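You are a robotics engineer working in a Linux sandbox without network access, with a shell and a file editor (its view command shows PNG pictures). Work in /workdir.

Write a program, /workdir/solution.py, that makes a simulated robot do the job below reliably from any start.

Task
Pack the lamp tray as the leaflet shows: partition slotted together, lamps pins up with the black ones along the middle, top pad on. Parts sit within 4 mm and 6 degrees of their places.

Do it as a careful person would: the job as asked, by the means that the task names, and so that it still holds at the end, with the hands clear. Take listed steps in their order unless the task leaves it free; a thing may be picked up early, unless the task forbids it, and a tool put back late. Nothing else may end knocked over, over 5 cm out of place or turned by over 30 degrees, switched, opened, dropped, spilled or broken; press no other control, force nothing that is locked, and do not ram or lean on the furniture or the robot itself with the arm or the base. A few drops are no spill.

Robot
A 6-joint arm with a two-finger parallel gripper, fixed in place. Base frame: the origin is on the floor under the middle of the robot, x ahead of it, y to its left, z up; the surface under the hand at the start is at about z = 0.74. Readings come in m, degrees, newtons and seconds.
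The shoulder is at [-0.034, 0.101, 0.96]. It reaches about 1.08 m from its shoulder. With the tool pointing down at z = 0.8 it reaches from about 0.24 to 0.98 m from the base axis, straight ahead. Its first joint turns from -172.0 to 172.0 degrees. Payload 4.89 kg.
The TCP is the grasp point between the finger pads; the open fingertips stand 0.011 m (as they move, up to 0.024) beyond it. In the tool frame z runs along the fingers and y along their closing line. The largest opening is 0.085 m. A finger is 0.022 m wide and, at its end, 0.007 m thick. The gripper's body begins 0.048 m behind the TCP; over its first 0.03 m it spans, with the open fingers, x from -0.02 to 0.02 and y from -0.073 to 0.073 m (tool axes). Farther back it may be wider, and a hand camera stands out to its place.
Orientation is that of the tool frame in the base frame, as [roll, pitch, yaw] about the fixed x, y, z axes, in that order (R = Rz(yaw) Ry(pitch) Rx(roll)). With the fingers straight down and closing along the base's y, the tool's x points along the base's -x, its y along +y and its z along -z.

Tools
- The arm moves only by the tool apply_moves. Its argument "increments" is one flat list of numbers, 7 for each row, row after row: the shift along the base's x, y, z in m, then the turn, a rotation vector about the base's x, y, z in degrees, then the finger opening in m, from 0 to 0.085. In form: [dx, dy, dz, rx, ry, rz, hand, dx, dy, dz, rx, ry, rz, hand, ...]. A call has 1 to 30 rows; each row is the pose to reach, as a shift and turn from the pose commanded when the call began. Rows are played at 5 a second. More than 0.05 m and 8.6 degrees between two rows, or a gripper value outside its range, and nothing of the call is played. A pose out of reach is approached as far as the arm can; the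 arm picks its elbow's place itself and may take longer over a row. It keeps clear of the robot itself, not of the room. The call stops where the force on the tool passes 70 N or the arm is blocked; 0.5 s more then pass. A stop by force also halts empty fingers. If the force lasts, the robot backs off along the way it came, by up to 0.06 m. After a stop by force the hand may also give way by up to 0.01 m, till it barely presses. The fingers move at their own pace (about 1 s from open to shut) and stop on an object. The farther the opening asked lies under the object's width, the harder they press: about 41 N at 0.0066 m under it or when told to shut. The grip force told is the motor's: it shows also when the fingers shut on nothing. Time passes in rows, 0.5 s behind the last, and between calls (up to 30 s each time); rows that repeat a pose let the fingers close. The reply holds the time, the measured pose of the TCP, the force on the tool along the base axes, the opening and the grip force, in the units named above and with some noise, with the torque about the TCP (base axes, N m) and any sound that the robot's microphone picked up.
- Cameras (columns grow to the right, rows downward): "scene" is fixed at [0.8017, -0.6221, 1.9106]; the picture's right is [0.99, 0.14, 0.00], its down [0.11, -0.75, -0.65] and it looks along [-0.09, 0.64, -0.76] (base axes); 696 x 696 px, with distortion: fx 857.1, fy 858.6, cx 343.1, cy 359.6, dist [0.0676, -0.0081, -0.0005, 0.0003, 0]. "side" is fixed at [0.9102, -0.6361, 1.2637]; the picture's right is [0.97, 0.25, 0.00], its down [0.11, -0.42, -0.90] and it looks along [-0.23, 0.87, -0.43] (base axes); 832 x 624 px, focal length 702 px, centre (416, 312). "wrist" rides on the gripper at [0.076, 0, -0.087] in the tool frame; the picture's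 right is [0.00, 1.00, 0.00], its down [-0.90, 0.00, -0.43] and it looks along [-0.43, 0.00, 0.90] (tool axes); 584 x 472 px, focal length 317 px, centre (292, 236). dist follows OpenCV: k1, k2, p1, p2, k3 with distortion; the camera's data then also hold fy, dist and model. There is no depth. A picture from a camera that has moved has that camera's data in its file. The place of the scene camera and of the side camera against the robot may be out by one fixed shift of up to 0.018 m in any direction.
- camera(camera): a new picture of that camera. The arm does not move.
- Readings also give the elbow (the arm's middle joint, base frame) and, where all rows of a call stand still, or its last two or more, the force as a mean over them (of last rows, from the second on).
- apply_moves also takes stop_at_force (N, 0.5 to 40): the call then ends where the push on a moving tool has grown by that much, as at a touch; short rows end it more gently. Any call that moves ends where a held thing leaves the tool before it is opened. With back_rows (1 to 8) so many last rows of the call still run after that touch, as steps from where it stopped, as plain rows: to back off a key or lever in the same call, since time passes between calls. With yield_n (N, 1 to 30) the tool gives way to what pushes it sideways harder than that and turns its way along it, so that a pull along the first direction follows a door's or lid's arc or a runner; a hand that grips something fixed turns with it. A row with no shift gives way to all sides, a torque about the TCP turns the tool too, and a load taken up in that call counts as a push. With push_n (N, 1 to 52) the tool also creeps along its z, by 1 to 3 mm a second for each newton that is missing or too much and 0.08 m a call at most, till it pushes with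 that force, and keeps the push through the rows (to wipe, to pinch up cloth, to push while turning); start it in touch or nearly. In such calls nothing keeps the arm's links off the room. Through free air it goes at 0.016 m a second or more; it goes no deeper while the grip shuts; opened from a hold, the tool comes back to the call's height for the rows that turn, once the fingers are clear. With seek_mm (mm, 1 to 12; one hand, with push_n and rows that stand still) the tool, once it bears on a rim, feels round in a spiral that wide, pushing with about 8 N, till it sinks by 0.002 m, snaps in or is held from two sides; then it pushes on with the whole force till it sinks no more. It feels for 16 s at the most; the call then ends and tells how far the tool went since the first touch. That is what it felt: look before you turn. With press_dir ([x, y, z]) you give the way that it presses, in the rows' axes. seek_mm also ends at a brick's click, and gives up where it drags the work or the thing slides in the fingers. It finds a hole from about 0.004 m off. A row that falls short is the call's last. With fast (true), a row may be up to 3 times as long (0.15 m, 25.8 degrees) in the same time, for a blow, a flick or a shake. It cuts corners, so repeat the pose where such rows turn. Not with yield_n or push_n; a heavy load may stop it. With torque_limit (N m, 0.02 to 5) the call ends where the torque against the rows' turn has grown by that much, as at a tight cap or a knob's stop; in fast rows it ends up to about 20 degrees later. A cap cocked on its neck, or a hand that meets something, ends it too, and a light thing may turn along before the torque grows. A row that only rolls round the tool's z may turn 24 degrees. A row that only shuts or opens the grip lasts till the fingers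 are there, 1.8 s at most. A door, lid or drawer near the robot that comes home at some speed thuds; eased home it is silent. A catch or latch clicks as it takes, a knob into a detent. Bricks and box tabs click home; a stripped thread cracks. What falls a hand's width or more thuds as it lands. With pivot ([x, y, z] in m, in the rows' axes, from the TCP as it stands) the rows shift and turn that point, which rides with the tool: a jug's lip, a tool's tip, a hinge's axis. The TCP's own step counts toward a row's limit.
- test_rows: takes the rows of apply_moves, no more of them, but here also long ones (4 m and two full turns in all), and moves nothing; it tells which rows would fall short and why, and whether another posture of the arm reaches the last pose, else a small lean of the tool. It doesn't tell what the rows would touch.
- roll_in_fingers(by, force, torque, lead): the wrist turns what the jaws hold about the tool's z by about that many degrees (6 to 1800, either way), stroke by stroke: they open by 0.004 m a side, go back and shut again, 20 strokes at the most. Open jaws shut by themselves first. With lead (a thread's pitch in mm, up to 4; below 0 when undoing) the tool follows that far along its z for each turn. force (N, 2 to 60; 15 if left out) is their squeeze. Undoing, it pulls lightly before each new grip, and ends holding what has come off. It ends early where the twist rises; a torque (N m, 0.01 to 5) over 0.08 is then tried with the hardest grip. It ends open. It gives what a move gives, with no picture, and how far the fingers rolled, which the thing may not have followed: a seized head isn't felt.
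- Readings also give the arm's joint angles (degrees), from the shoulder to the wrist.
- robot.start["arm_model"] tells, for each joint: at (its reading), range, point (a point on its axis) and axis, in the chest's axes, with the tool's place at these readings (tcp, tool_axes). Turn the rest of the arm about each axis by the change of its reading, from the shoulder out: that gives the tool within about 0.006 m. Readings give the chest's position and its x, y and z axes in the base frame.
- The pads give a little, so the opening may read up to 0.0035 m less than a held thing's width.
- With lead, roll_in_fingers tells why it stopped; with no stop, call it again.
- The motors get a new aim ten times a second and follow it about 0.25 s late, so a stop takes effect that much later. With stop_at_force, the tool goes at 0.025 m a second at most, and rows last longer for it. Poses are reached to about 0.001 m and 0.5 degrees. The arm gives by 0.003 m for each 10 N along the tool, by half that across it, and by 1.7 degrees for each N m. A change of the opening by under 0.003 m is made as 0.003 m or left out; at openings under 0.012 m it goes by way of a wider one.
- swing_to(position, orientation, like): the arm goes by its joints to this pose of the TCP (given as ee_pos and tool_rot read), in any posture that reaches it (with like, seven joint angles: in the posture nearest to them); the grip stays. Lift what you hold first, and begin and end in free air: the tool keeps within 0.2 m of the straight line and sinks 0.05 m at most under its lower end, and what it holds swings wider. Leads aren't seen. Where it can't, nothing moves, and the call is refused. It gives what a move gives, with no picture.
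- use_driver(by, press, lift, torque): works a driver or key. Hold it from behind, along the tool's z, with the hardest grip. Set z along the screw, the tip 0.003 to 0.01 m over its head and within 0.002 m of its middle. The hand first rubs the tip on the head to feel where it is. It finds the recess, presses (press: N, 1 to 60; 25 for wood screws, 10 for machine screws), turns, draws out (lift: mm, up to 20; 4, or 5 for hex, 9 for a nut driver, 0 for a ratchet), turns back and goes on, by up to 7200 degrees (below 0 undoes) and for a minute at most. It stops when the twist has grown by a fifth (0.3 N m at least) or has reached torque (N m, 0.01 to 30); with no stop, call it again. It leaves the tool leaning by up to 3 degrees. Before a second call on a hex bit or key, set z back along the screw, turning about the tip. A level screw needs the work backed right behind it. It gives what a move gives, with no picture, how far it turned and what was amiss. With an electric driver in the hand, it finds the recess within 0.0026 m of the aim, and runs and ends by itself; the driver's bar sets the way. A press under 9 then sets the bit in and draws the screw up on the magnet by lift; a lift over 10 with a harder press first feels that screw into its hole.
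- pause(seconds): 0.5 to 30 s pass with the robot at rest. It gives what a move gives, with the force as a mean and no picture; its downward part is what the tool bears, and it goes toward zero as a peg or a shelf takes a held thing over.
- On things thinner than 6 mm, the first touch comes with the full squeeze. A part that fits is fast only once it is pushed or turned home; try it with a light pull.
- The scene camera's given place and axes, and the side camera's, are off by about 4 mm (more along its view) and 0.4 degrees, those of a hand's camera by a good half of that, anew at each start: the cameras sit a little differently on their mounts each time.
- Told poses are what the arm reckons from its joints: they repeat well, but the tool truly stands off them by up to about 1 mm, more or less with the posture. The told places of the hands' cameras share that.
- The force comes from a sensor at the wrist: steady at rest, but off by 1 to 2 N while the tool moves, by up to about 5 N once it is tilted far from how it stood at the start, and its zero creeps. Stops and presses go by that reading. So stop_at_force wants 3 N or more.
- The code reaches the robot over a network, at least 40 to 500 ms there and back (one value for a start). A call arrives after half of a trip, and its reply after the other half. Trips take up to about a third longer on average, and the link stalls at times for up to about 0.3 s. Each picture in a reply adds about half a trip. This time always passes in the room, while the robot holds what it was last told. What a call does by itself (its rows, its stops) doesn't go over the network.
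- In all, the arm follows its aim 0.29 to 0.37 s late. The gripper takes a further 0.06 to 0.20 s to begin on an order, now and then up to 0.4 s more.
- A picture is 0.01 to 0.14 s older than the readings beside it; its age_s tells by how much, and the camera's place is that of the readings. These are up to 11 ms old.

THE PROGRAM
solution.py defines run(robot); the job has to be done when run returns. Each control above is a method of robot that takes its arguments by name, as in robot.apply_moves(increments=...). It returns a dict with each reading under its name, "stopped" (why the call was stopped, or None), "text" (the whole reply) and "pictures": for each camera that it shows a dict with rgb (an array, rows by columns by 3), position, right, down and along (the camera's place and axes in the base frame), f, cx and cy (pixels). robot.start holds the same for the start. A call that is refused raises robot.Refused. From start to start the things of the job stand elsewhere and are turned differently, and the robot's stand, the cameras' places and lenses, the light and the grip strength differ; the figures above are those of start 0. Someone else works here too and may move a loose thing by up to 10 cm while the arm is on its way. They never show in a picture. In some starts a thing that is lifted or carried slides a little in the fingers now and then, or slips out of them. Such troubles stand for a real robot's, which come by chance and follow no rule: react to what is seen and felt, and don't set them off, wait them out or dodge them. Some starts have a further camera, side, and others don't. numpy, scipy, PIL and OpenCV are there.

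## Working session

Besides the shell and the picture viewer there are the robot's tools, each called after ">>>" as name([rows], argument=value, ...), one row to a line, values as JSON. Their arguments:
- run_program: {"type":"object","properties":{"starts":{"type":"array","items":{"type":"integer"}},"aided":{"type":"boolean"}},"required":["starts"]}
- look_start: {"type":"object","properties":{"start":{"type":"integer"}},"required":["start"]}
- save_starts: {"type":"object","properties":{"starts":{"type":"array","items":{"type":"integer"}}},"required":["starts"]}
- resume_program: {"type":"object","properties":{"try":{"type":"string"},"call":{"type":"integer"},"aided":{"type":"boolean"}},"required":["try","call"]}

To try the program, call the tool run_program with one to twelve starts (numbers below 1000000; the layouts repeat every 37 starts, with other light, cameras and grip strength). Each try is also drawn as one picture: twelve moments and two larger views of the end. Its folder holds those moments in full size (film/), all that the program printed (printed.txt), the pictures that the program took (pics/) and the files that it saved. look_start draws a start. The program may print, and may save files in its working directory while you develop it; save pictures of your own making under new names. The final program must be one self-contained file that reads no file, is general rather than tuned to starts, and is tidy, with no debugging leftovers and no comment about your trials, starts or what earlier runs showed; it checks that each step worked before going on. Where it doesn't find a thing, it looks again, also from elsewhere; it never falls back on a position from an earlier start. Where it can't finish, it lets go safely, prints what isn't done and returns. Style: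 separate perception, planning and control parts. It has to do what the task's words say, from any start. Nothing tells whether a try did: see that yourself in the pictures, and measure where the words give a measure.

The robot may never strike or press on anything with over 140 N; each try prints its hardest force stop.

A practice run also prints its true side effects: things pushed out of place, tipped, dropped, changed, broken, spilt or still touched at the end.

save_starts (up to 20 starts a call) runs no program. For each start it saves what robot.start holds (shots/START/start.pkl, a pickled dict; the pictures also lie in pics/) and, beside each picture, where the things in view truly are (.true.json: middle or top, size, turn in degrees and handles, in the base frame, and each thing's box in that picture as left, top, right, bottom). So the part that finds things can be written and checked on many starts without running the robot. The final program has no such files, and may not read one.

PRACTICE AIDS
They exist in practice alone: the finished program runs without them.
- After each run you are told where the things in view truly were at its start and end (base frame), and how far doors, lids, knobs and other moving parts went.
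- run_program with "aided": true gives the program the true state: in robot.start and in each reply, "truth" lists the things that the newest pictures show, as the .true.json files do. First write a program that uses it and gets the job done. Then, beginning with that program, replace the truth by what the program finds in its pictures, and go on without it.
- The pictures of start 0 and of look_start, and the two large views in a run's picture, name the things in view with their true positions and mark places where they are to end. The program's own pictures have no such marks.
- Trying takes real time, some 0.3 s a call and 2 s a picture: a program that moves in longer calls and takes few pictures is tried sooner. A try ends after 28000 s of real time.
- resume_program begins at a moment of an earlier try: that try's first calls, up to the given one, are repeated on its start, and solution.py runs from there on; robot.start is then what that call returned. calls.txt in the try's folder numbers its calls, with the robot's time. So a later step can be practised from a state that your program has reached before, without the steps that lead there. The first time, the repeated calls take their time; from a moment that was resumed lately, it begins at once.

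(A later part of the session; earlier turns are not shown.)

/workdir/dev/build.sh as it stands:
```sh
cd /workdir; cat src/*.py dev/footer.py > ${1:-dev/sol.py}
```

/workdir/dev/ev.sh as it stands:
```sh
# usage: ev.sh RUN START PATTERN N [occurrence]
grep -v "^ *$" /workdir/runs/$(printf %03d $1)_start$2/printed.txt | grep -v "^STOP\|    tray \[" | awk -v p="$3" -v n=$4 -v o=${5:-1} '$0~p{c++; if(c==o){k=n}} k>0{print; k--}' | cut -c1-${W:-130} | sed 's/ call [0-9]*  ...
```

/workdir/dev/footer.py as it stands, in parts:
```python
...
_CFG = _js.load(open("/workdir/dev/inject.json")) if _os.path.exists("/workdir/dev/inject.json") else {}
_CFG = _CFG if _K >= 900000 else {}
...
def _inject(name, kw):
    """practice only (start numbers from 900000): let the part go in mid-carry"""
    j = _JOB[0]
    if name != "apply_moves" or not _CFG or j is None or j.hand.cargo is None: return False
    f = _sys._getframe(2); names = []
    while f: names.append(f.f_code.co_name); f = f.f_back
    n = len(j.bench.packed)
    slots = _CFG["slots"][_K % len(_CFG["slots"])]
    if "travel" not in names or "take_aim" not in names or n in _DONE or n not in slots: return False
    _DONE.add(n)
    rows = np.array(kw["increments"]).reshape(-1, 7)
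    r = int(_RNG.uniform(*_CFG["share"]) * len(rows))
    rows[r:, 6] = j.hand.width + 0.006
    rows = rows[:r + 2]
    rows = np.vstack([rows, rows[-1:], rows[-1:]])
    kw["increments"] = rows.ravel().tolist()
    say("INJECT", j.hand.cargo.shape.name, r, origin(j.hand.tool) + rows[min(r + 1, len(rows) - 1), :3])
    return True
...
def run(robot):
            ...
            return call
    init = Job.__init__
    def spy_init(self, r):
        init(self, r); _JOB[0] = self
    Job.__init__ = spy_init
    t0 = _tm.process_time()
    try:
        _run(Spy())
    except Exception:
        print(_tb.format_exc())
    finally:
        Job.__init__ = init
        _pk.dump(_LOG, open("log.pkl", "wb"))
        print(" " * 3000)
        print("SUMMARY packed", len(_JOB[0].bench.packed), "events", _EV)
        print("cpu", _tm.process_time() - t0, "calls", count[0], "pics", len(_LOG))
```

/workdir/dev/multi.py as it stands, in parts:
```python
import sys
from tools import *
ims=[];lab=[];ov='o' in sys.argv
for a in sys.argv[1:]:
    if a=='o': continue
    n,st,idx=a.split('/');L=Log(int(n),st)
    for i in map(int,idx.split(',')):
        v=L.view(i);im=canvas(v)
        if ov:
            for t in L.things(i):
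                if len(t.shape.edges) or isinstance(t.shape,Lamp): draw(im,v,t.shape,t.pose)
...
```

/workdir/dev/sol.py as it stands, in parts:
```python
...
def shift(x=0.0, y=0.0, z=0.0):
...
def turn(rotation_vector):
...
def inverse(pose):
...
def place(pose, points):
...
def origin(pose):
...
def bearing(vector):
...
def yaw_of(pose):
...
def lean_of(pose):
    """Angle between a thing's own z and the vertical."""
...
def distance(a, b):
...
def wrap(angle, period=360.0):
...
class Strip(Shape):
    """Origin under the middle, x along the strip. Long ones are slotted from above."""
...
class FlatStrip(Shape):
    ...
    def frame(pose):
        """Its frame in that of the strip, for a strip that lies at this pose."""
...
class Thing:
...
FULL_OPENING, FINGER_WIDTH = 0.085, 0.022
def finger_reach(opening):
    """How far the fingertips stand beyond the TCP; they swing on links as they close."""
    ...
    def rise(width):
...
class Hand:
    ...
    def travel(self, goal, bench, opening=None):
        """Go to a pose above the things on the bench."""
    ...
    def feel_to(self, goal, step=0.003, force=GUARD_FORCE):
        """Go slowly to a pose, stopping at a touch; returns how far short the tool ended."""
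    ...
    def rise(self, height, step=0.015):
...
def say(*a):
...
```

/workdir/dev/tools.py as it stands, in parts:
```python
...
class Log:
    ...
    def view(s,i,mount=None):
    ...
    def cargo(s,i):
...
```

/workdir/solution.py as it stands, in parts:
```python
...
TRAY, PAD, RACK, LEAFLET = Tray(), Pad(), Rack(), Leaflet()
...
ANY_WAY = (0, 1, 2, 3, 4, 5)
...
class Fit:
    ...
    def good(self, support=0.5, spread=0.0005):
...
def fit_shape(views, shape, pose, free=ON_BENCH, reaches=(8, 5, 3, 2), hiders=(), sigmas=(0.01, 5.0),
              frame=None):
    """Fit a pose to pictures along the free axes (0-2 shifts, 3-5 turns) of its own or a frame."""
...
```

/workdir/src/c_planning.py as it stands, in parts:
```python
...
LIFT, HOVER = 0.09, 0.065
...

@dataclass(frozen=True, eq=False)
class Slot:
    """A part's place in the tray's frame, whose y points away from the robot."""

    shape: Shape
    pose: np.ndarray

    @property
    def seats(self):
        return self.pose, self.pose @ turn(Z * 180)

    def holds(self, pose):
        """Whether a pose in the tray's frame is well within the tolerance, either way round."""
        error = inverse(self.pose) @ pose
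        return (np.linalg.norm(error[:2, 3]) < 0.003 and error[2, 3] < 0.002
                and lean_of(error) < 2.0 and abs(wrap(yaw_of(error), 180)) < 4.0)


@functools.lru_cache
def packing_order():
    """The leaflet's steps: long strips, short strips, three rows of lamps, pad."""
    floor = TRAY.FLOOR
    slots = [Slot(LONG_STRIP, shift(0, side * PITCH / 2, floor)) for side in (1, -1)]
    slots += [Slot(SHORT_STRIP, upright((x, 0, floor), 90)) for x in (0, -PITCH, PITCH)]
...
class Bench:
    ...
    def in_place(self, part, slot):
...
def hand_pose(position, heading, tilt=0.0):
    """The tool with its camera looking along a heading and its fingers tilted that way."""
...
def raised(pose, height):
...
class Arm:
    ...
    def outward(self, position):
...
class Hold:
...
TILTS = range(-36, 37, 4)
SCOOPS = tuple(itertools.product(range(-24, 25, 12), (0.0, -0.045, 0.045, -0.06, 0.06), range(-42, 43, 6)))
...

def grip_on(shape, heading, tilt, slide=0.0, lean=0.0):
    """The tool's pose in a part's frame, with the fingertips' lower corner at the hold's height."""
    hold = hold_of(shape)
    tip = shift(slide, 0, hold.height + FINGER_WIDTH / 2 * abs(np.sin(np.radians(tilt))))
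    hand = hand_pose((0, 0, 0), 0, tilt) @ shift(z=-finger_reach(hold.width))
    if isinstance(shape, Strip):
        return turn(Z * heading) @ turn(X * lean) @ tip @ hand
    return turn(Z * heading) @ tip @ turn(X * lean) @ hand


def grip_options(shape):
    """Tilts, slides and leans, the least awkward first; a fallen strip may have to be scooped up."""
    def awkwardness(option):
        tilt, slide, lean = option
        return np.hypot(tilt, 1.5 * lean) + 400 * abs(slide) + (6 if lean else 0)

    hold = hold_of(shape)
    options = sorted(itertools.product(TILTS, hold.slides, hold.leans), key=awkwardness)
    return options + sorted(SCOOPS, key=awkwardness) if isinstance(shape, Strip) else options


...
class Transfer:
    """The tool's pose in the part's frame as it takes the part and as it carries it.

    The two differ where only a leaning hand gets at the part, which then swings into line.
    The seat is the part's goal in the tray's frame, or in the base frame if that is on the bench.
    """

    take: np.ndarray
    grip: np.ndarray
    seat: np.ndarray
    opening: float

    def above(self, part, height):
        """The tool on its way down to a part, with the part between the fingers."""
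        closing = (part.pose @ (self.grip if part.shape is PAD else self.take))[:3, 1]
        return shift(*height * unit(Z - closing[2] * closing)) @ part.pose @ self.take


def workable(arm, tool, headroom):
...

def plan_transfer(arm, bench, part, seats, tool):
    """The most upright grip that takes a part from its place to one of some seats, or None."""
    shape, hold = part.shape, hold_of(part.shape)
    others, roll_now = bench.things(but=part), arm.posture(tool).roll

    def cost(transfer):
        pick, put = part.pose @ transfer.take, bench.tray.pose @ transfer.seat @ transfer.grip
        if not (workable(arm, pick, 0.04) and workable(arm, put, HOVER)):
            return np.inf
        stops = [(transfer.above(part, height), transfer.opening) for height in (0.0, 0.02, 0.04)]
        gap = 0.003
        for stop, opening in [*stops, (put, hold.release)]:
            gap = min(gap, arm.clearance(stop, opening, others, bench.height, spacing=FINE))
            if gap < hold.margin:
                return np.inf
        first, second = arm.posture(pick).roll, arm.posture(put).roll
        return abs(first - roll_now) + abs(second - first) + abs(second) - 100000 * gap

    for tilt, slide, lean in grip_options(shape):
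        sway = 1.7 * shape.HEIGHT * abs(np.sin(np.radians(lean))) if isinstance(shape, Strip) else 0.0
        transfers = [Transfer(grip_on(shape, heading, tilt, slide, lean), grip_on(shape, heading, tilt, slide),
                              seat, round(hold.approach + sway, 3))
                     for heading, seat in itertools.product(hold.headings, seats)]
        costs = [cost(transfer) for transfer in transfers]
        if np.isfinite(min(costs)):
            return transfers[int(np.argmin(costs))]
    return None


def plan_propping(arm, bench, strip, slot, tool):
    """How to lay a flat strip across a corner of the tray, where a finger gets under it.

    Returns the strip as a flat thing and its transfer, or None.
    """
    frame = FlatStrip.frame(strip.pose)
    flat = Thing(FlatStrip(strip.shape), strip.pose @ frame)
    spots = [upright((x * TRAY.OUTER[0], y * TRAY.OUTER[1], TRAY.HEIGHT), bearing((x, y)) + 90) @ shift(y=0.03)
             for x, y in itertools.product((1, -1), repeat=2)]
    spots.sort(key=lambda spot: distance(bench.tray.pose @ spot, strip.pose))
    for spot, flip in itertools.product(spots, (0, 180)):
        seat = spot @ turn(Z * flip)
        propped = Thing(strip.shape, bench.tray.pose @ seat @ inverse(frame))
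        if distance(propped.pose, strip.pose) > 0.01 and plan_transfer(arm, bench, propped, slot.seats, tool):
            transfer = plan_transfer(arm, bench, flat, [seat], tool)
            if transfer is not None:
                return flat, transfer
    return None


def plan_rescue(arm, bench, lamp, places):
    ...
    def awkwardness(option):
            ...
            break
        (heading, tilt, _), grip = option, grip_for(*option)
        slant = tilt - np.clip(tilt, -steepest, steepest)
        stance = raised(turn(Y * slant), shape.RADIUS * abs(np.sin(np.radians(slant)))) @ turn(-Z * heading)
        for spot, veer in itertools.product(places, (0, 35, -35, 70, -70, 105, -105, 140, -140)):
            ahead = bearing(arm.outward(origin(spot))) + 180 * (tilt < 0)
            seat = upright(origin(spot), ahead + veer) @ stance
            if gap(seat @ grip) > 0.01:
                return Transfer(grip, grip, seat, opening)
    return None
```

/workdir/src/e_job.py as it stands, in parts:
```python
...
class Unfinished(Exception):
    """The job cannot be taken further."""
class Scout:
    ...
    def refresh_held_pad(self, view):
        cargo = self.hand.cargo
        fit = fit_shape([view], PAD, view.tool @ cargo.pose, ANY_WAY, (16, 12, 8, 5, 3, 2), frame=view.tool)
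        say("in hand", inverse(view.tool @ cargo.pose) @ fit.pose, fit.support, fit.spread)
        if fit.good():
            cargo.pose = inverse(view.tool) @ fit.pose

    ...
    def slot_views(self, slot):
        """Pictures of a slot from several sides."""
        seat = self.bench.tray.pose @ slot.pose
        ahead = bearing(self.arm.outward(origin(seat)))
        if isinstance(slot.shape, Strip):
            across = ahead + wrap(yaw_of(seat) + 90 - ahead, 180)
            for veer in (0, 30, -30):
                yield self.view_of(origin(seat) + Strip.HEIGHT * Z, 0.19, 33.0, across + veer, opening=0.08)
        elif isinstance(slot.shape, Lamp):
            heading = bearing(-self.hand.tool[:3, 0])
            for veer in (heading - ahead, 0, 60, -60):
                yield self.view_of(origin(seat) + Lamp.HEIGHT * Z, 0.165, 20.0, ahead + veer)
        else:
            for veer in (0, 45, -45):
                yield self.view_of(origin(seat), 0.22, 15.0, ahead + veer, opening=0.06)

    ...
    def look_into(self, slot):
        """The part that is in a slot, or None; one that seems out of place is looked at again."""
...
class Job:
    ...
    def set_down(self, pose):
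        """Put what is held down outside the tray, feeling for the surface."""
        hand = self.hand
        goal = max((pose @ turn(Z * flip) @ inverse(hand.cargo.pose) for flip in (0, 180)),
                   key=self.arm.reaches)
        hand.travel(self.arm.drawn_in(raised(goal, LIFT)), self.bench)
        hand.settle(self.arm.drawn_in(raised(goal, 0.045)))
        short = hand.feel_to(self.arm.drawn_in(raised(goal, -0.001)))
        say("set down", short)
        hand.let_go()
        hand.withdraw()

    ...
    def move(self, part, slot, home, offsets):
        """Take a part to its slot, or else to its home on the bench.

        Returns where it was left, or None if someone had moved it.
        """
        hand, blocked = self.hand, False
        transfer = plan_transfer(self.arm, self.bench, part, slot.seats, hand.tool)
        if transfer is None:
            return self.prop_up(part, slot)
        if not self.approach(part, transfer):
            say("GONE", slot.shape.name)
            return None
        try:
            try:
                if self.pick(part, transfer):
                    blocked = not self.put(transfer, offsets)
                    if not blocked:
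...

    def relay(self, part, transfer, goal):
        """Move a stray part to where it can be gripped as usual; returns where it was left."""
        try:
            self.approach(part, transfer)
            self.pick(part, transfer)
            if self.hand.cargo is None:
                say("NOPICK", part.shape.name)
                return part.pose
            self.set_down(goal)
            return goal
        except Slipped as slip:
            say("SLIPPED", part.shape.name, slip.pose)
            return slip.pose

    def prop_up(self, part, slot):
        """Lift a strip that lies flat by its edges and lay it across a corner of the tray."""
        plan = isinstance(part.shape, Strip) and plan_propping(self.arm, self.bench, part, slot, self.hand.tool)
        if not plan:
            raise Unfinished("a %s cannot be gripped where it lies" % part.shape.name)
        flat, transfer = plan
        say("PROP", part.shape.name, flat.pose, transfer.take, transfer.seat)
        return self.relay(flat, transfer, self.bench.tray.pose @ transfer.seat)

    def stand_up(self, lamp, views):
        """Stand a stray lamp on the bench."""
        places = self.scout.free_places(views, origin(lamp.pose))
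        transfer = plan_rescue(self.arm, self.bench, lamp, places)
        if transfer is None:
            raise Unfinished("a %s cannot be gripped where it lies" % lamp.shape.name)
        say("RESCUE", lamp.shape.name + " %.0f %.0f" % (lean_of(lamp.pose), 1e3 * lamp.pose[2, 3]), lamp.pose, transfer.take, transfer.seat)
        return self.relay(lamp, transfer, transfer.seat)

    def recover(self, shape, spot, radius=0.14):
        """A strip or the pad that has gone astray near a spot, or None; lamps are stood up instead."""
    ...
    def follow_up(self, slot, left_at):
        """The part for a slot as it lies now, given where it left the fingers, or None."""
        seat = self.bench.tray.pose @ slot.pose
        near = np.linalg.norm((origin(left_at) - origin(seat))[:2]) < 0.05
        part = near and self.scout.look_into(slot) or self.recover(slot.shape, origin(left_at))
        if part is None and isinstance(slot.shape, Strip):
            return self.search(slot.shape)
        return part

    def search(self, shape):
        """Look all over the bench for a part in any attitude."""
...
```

```bash
cd /workdir && grep -v "^ *$" runs/015_start900033/printed.txt | grep -A42 -m1 "REGRIP" | cut -c1-150 | sed 's/ call [0-9]* wrist t [0-9.]*//' | awk '/^PIC/{printf "%s ",$2; next}{print}'; cd dev; python3 multi.py 15/900033/20,21,22,24,27,28,29,30,31
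```

```text
    REGRIP long strip
    gripped 0.0032
20     tray [-1.7 1.3 0.0 | 0.0 0.0 0.0] 1.0000 0.0001
STOP call 63 stopped in row 16: the force on the tool changed by as much as was asked; the commanded po [0.7195, 0.2272, 0.812] [-0.1, 2.3, -0.2] [-0.
    lowered 0.0278 (-0.2000 2.3000 -0.1000) (-0.3500 -0.0300 -0.1300)
STOP call 65 stopped in row 8: the force on the tool changed by as much as was asked; the commanded pos [0.7202, 0.2278, 0.8045] [0.4, 3.1, 0.6] [-0.4
    pushed 0.0199 (0.2000 2.9000 0.4000) (-0.4300 0.0500 -0.1500)
    SHORT 20
21     tray [2.7 0.8 0.0 | 0.0 0.0 0.1] 0.9805 0.0000
    packed long strip [0.0 0.0 12.0 | -0.0 -5.0 -0.0] 0.7400
22     tray [-0.2 0.0 0.0 | 0.0 0.0 0.0] 0.9784 0.0000
    packed long strip [0.0 -0.0 12.5 | -0.0 -5.0 -0.0] 0.7700
23     tray [0.3 -0.5 0.0 | 0.0 0.0 0.0] 1.0000 0.0000
    packed long strip [-0.0 0.0 12.0 | 0.0 -5.0 -0.0] 0.7900
24     tray [-0.1 0.2 0.0 | 0.0 0.0 0.0] 0.9953 0.0000
25     tray [-0.1 -0.1 0.0 | 0.0 0.0 -0.0] 0.9552 0.0000
26     tray [0.1 0.2 0.0 | 0.0 0.0 0.0] 0.9900 0.0000
    stray long strip 3 0 Fit([730.6 217.6 755.0 | -2.4 -5.5 -44.8] 0.94 0.07mm) 7.4112
27     tray [-0.1 -0.1 0.0 | 0.0 0.0 -0.0] 0.9970 0.0000
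28     tray [-0.1 0.1 0.0 | 0.0 0.0 -0.0] 0.9748 0.0000
29     tray [0.0 -0.0 0.0 | 0.0 0.0 -0.0] 1.0000 0.0000
    stray long strip 6 0 Fit([730.4 217.7 755.1 | -2.3 -5.5 -44.9] 0.94 0.04mm) 12.8469
    REGRIP long strip
    gripped 0.0032
30     tray [1.0 -8.9 0.0 | 0.0 0.0 6.2] 0.1167 0.0030
    LOSTTRAY
31     tray [0.0 -0.0 0.0 | 0.0 0.0 0.0] 0.0000 1.0000
32 33     tray search Fit([725.2 283.3 765.6 | 0.0 0.0 167.8] 0.21 4.99mm)
    tray search Fit([807.5 314.0 737.8 | 0.0 0.0 165.9] 0.05 2.42mm)
```

View /workdir/v/a.png

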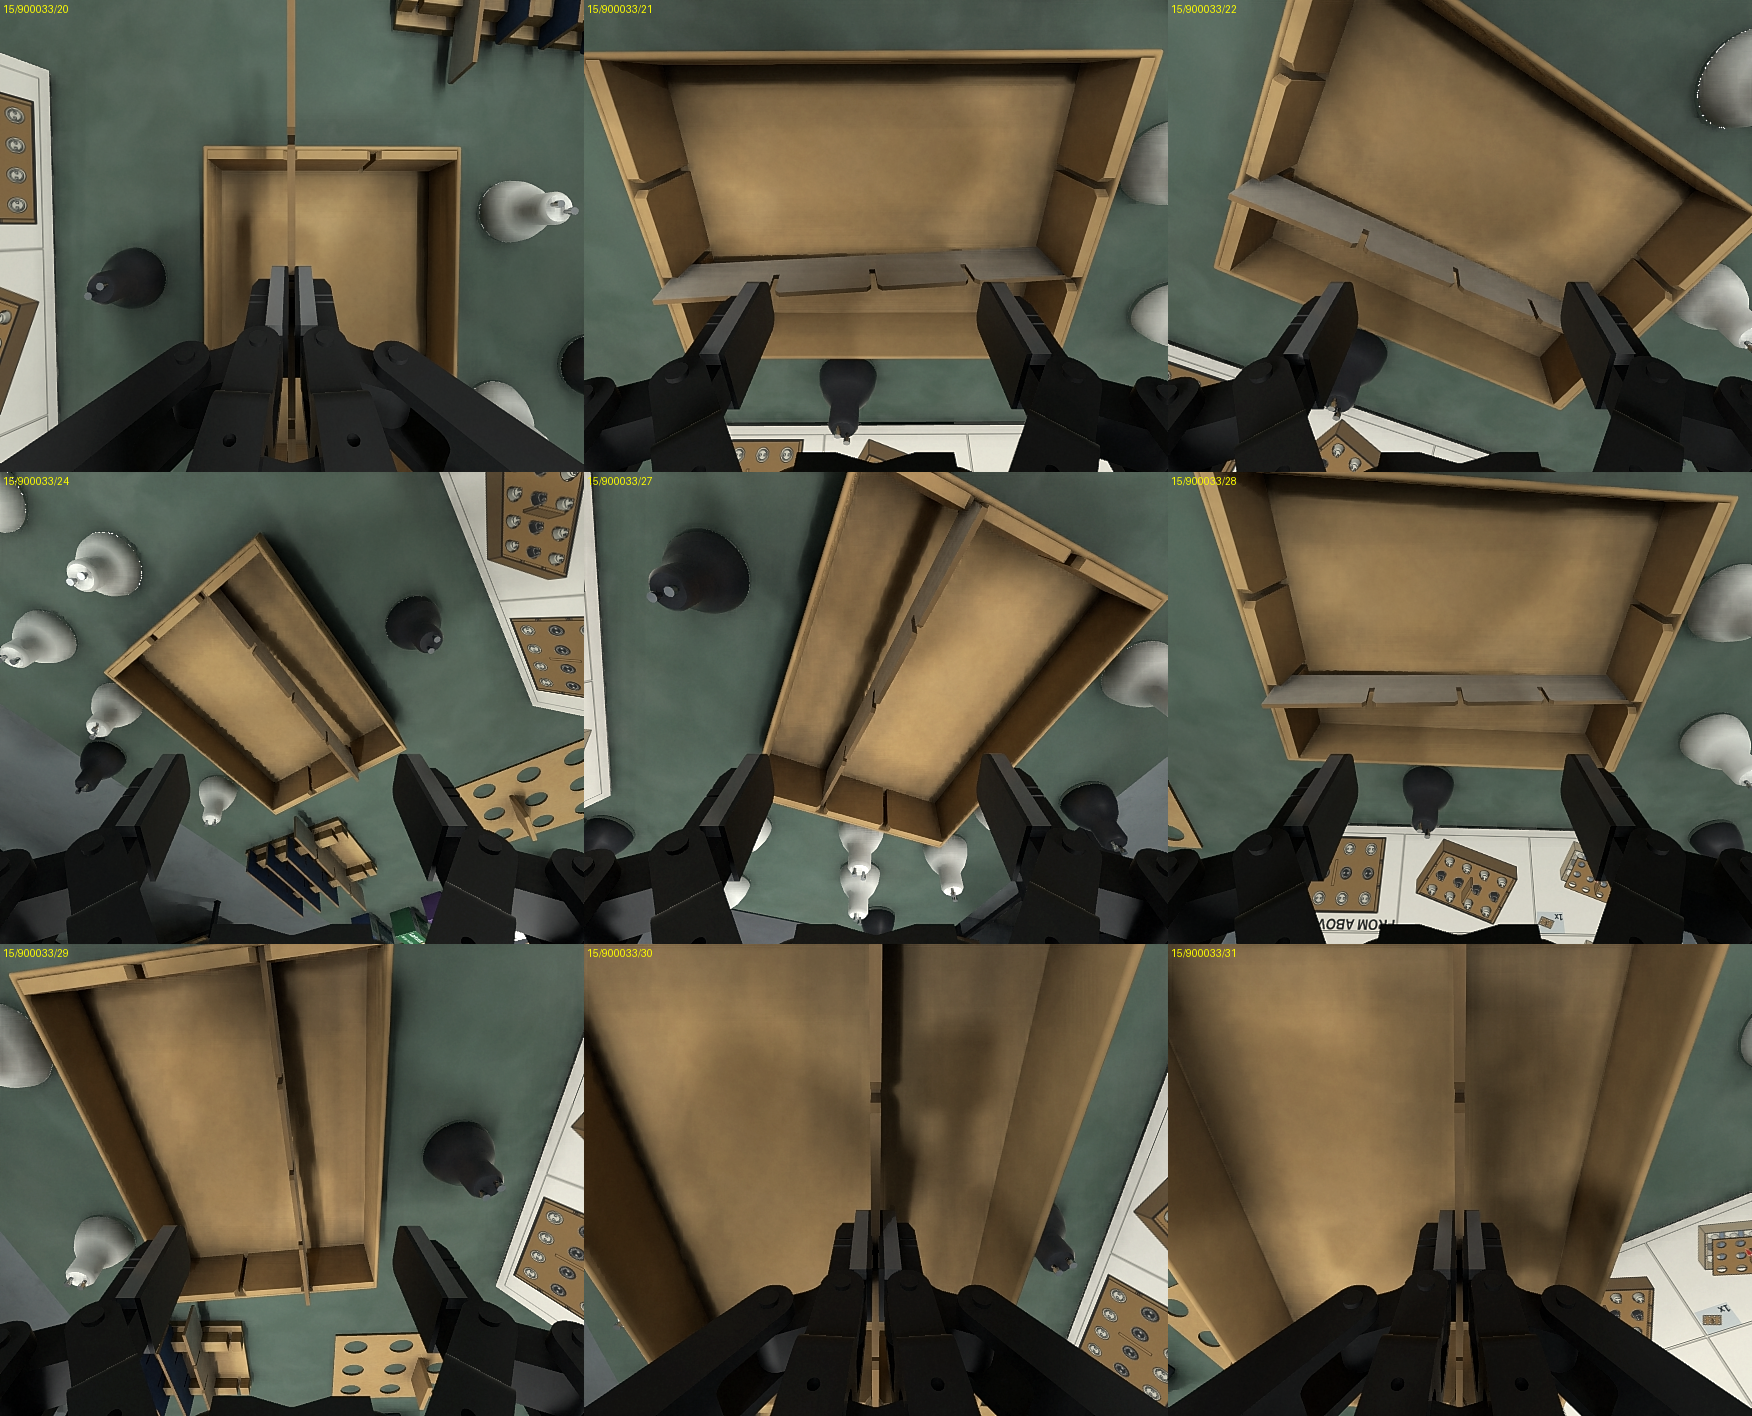

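```bash
cd /workdir && python3 - <<'E'
def rep(a,b):
    global s
    assert s.count(a)==1,(a,s.count(a))
    s=s.replace(a,b)
p='src/c_planning.py';s=open(p).read()
rep('''    @property
    def seats(self):
        return self.pose, self.pose @ turn(Z * 180)

''','')
rep('''                and lean_of(error) < 2.0 and abs(wrap(yaw_of(error), 180)) < 4.0)
''','''                and lean_of(error) < 2.0 and abs(wrap(yaw_of(error), 180)) < 4.0)

    def engages(self, pose):
        """Whether a strip at a pose in the tray's frame has entered this slot."""
        error = inverse(self.pose) @ pose
        return (np.all(np.abs(origin(error)) < (0.005, 0.002, 0.017)) and lean_of(error) < 9.0
                and abs(wrap(yaw_of(error), 180)) < 1.5)
''')
i=s.index("def grip_options");j=s.index("@dataclass\nclass Transfer")
s=s[:i]+'''def either_way(pose):
    return pose, pose @ turn(Z * 180)


'''+s[j:]
rep('''def plan_transfer(arm, bench, part, seats, tool):
    """The most upright grip that takes a part from its place to one of some seats, or None."""
''','''def plan_transfer(arm, bench, part, seats, tool, grips=None):
    """The most upright grip that takes a part from its place to one of some seats, or None."""
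''')
rep('''    for tilt, slide, lean in grip_options(shape):
''','''    def awkwardness(grip):
        tilt, slide, lean = grip
        return np.hypot(tilt, 1.5 * lean) + 400 * abs(slide) + (6 if lean else 0)

    for tilt, slide, lean in sorted(grips or itertools.product(TILTS, hold.slides, hold.leans), key=awkwardness):
''')
rep('''def plan_propping(arm, bench, strip, slot, tool):
    """How to lay a flat strip across a corner of the tray, where a finger gets under it.

    Returns the strip as a flat thing and its transfer, or None.
    """
    frame''','''def plan_righting(arm, bench, strip, home, tool):
    """The next move that brings a fallen strip onto its edge at its home: (part, transfer) or None.

    Where no finger gets under it, it is first taken by its edges and laid across a corner of the tray.
    """
    def scoop(fallen):
        return plan_transfer(arm, bench, fallen, either_way(inverse(bench.tray.pose) @ home), tool, SCOOPS)

    transfer = scoop(strip)
    if transfer is not None:
        return strip, transfer
    frame''')
rep('''    for spot, flip in itertools.product(spots, (0, 180)):
        seat = spot @ turn(Z * flip)
        propped = Thing(strip.shape, bench.tray.pose @ seat @ inverse(frame))
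        if distance(propped.pose, strip.pose) > 0.01 and plan_transfer(arm, bench, propped, slot.seats, tool):
''','''    for seat in itertools.chain(*map(either_way, spots)):
        propped = Thing(strip.shape, bench.tray.pose @ seat @ inverse(frame))
        if distance(propped.pose, strip.pose) > 0.01 and scoop(propped):
''')
rep('''    The seat is the part's goal in the tray's frame, or in the base frame if that is on the bench.
''','''    The seat is the part's goal in the tray's frame.
''')
rep("return Transfer(grip, grip, seat, opening)","return Transfer(grip, grip, inverse(bench.tray.pose) @ seat, opening)")
s+='''

def plan_presses(arm, bench, strip, slot):
    """Poses of the shut fingers on both ends of a strip once it is home, the higher end first."""
    seat = bench.tray.pose @ slot.pose
    ends = [shift(side * (strip.shape.length / 2 - 0.025), 0, Strip.HEIGHT) for side in (1, -1)]
    ends.sort(key=lambda end: -place(strip.pose, place(inverse(strip.pose) @ seat, origin(end)) * (1, 0, 0))[2])
    for end in ends:
        spot = origin(seat @ end)
        tools = (hand_pose(spot + FINGER_WIDTH / 2 * np.sin(np.radians(tilt)) * Z, bearing(arm.outward(spot)), tilt)
                 @ shift(z=-finger_reach(0.0)) for tilt in range(0, 37, 4))
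        yield next((tool for tool in tools if workable(arm, tool, HOVER)), None)
'''
open(p,'w').write(s)

p='src/e_job.py';s=open(p).read()
rep("plan_transfer(self.arm, self.bench, part, slot.seats, hand.tool)","plan_transfer(self.arm, self.bench, part, either_way(slot.pose), hand.tool)")
rep("return self.prop_up(part, slot)","return self.right_strip(part, home)")
rep('''        goal = max((pose @ turn(Z * flip) @ inverse(hand.cargo.pose) for flip in (0, 180)),
                   key=self.arm.reaches)
''','''        goal = max((way @ inverse(hand.cargo.pose) for way in either_way(pose)), key=self.arm.reaches)
''')
rep('''    def relay(self, part, transfer, goal):
        """Move a stray part to where it can be gripped as usual; returns where it was left."""
''','''    def relay(self, part, transfer):
        """Move a stray part to where it is easier to grip; returns where it was left."""
        goal = self.bench.tray.pose @ transfer.seat
''')
i=s.index("    def prop_up(");j=s.index("    def stand_up(")
s=s[:i]+'''    def right_strip(self, part, home):
        """Take the next step to stand a fallen strip in the rack again."""
        plan = isinstance(part.shape, Strip) and plan_righting(self.arm, self.bench, part, home, self.hand.tool)
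        if not plan:
            raise Unfinished("a %s cannot be gripped where it lies" % part.shape.name)
        say("SCOOP" if plan[0] is part else "PROP", part.shape.name, plan[0].pose, plan[1].take, plan[1].seat)
        return self.relay(*plan)

    def press_home(self, strip, slot):
        """Press a strip that has stuck in its slots down with the fingertips."""
        hand = self.hand
        for goal in plan_presses(self.arm, self.bench, strip, slot):
            hand.travel(raised(goal, HOVER), self.bench, 0.0)
            say("PRESS", hand.feel_to(goal, force=20.0))
            hand.rise(HOVER)

'''+s[j:]
rep("return self.relay(lamp, transfer, transfer.seat)","return self.relay(lamp, transfer)")
rep('''        if part is None and isinstance(slot.shape, Strip):
            return self.search(slot.shape)
        return part
''','''        if isinstance(slot.shape, Strip):
            part = part or self.search(slot.shape)
            if not self.bench.in_place(part, slot) and slot.engages(inverse(self.bench.tray.pose) @ part.pose):
                self.press_home(part, slot)
                part = self.scout.look_into(slot) or self.recover(slot.shape, origin(seat))
        return part
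''')
open(p,'w').write(s)

p='src/c_planning.py';s=open(p).read()
i=s.index("def plan_presses")
s=s[:i]+'''def plan_presses(arm, bench, strip, slot):
    """Poses of the shut fingers on both ends of a strip once it is home, the higher end first."""
    seat, uphill = bench.tray.pose @ slot.pose, strip.pose[:3, 0] * strip.pose[2, 0]
    ends = place(seat, [(side * (strip.shape.length / 2 - 0.025), 0, Strip.HEIGHT) for side in (1, -1)])
    presses = []
    for end in sorted(ends, key=lambda end: -end @ uphill):
        tools = (raised(hand_pose(end, bearing(arm.outward(end)), tilt), fingertip_drop(tilt))
                 @ shift(z=-finger_reach(0.0)) for tilt in TILTS if tilt >= 0)
        presses += itertools.islice((tool for tool in tools if workable(arm, tool, HOVER)), 1)
    return presses
'''
rep('''def grip_on(''','''def fingertip_drop(tilt):
    """How far the lower corner of a tilted fingertip is below its middle."""
    return FINGER_WIDTH / 2 * abs(np.sin(np.radians(tilt)))


def grip_on(''')
rep("hold.height + FINGER_WIDTH / 2 * abs(np.sin(np.radians(tilt))))","hold.height + fingertip_drop(tilt))")
open(p,'w').write(s)
E
bash dev/ev.sh 15 900030 "REGRIP white" 1 >/dev/null; grep -v "^ *$" runs/015_start900030/printed.txt | grep -B12 -A12 -m1 "REGRIP white" | cut -c1-120 | grep -v "^PIC\|tray \["; grep -v "^ *$" runs/015_start900030/printed.txt | grep -B8 -A16 -m1 "LOSTTRAY" | cut -c1-120; bash dev/ev.sh 15 900035 "SLIPPED short" 12
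```

```text
    packed white lamp [0.3 -1.3 0.0 | 0.0 0.0 174.0] 0.7429
    packed white lamp [-0.0 -1.3 0.0 | 0.0 0.0 174.0] 0.7052
    packed white lamp [0.7 -1.0 0.0 | 0.0 0.0 174.0] 0.6545
    packed white lamp [-0.3 -1.0 0.0 | 0.0 0.0 174.0] 0.5185
    REGRIP white lamp
    gripped 0.0220
    lowered 0.0002 (-0.2000 -0.7000 0.6000) (0.1000 -0.0400 -0.0100)
    packed white lamp [-0.2 0.0 0.0 | 0.0 0.0 0.0] 0.6319
    lamp [641.1 411.0 740.0 | 0.0 0.0 0.0] [640.8 410.7 740.0 | 0.0 0.0 113.0] 0.7867
    above [-0.4 -0.2 0.0 | 0.0 0.0 0.0] 1.0000 0.0001
    gripped 0.0224
PIC 109 call 478 wrist t 1026.1
    above [0.6 0.6 0.0 | 0.0 0.0 -0.0] 0.9969 0.0000
    gripped 0.0061
PIC 110 call 485 wrist t 1041.0
    in hand [0.3 0.9 0.3 | -0.0 0.1 -0.1] 0.9522 0.0001
PIC 111 call 491 wrist t 1056.9
    in hand [0.8 -1.2 4.3 | 0.1 0.3 -0.1] 0.5465 0.0002
    tray [0.0 -0.0 0.0 | 0.0 0.0 -0.0] 0.0000 1.0000
    LOSTTRAY
PIC 112 call 495 wrist t 1066.1
    tray [-0.1 0.1 0.0 | 0.0 0.0 0.0] 0.9895 0.0001
STOP call 500 stopped in row 4: the force on the tool changed by as much as was asked; the commanded pos [0.7313, 0.2088
    lowered 0.0041 (0.0000 -0.7000 0.8000) (0.1000 -0.0300 0.0200)
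    SHORT 4
PIC 113 call 507 wrist t 1096.5
    tray [0.2 -0.1 0.0 | 0.0 0.0 0.0] 1.0000 0.0000
    packed top pad [1.3 -0.1 -0.9 | -0.2 0.1 0.1] 1.0000
The tray is packed.
SUMMARY packed 18 events ['INJECT long strip', 'SLIPPED long strip 122 216', 'REGRIP long strip', 'SHORT 9', 'INJECT sho
cpu 67.128671391 calls 508 pics 114
    SLIPPED short strip 90 361 [790.4 -113.2 837.6 | 0.0 0.0 -42.8]
28 29 30     stray short strip 3 0 Fit([787.4 -110.6 760.9 | -0.2 -0.2 138.2] 0.92 0.07mm) 8.8604
31 32 33     stray short strip 6 0 Fit([787.3 -110.6 761.3 | -0.0 -0.0 -41.8] 0.94 0.04mm) 12.3371
    REGRIP short strip
    gripped 0.0028
34 
```

```bash
cd /workdir && python3 - <<'E'
def rep(a,b):
    global s
    assert s.count(a)==1,(a,s.count(a))
    s=s.replace(a,b)
p='src/e_job.py';s=open(p).read()
rep('''        fit = fit_shape([view], PAD, view.tool @ cargo.pose, ANY_WAY, (16, 12, 8, 5, 3, 2), frame=view.tool)
''','''        fits = [fit_shape([view], PAD, view.tool @ cargo.pose, ANY_WAY, reaches, frame=view.tool)
                for reaches in ((3, 2, 2), (16, 12, 8, 5, 3, 2))]
        fit = max(fits, key=lambda fit: fit.support)
''')
rep('''        if fit.good():
            cargo.pose''','''        if fit.good(0.7):
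            cargo.pose''')
open(p,'w').write(s)
p='dev/footer.py';s=open(p).read()
rep('''    n = len(j.bench.packed)
''','''    n = len(j.bench.packed)
    if n >= _CFG.get("until", 99): raise KeyboardInterrupt
''')
rep("    except Exception:\n","    except KeyboardInterrupt:\n        pass\n    except Exception:\n")
open(p,'w').write(s)
E
cat > dev/inject.json <<'E'
{"slots": [[0,2,4],[1,3,4],[0,1,2],[0,3,4],[1,2,4]], "share":[0.05,0.7], "until":5}
E
bash dev/build.sh solution.py; python3 -c "import solution"
```

```text
(no output)
```

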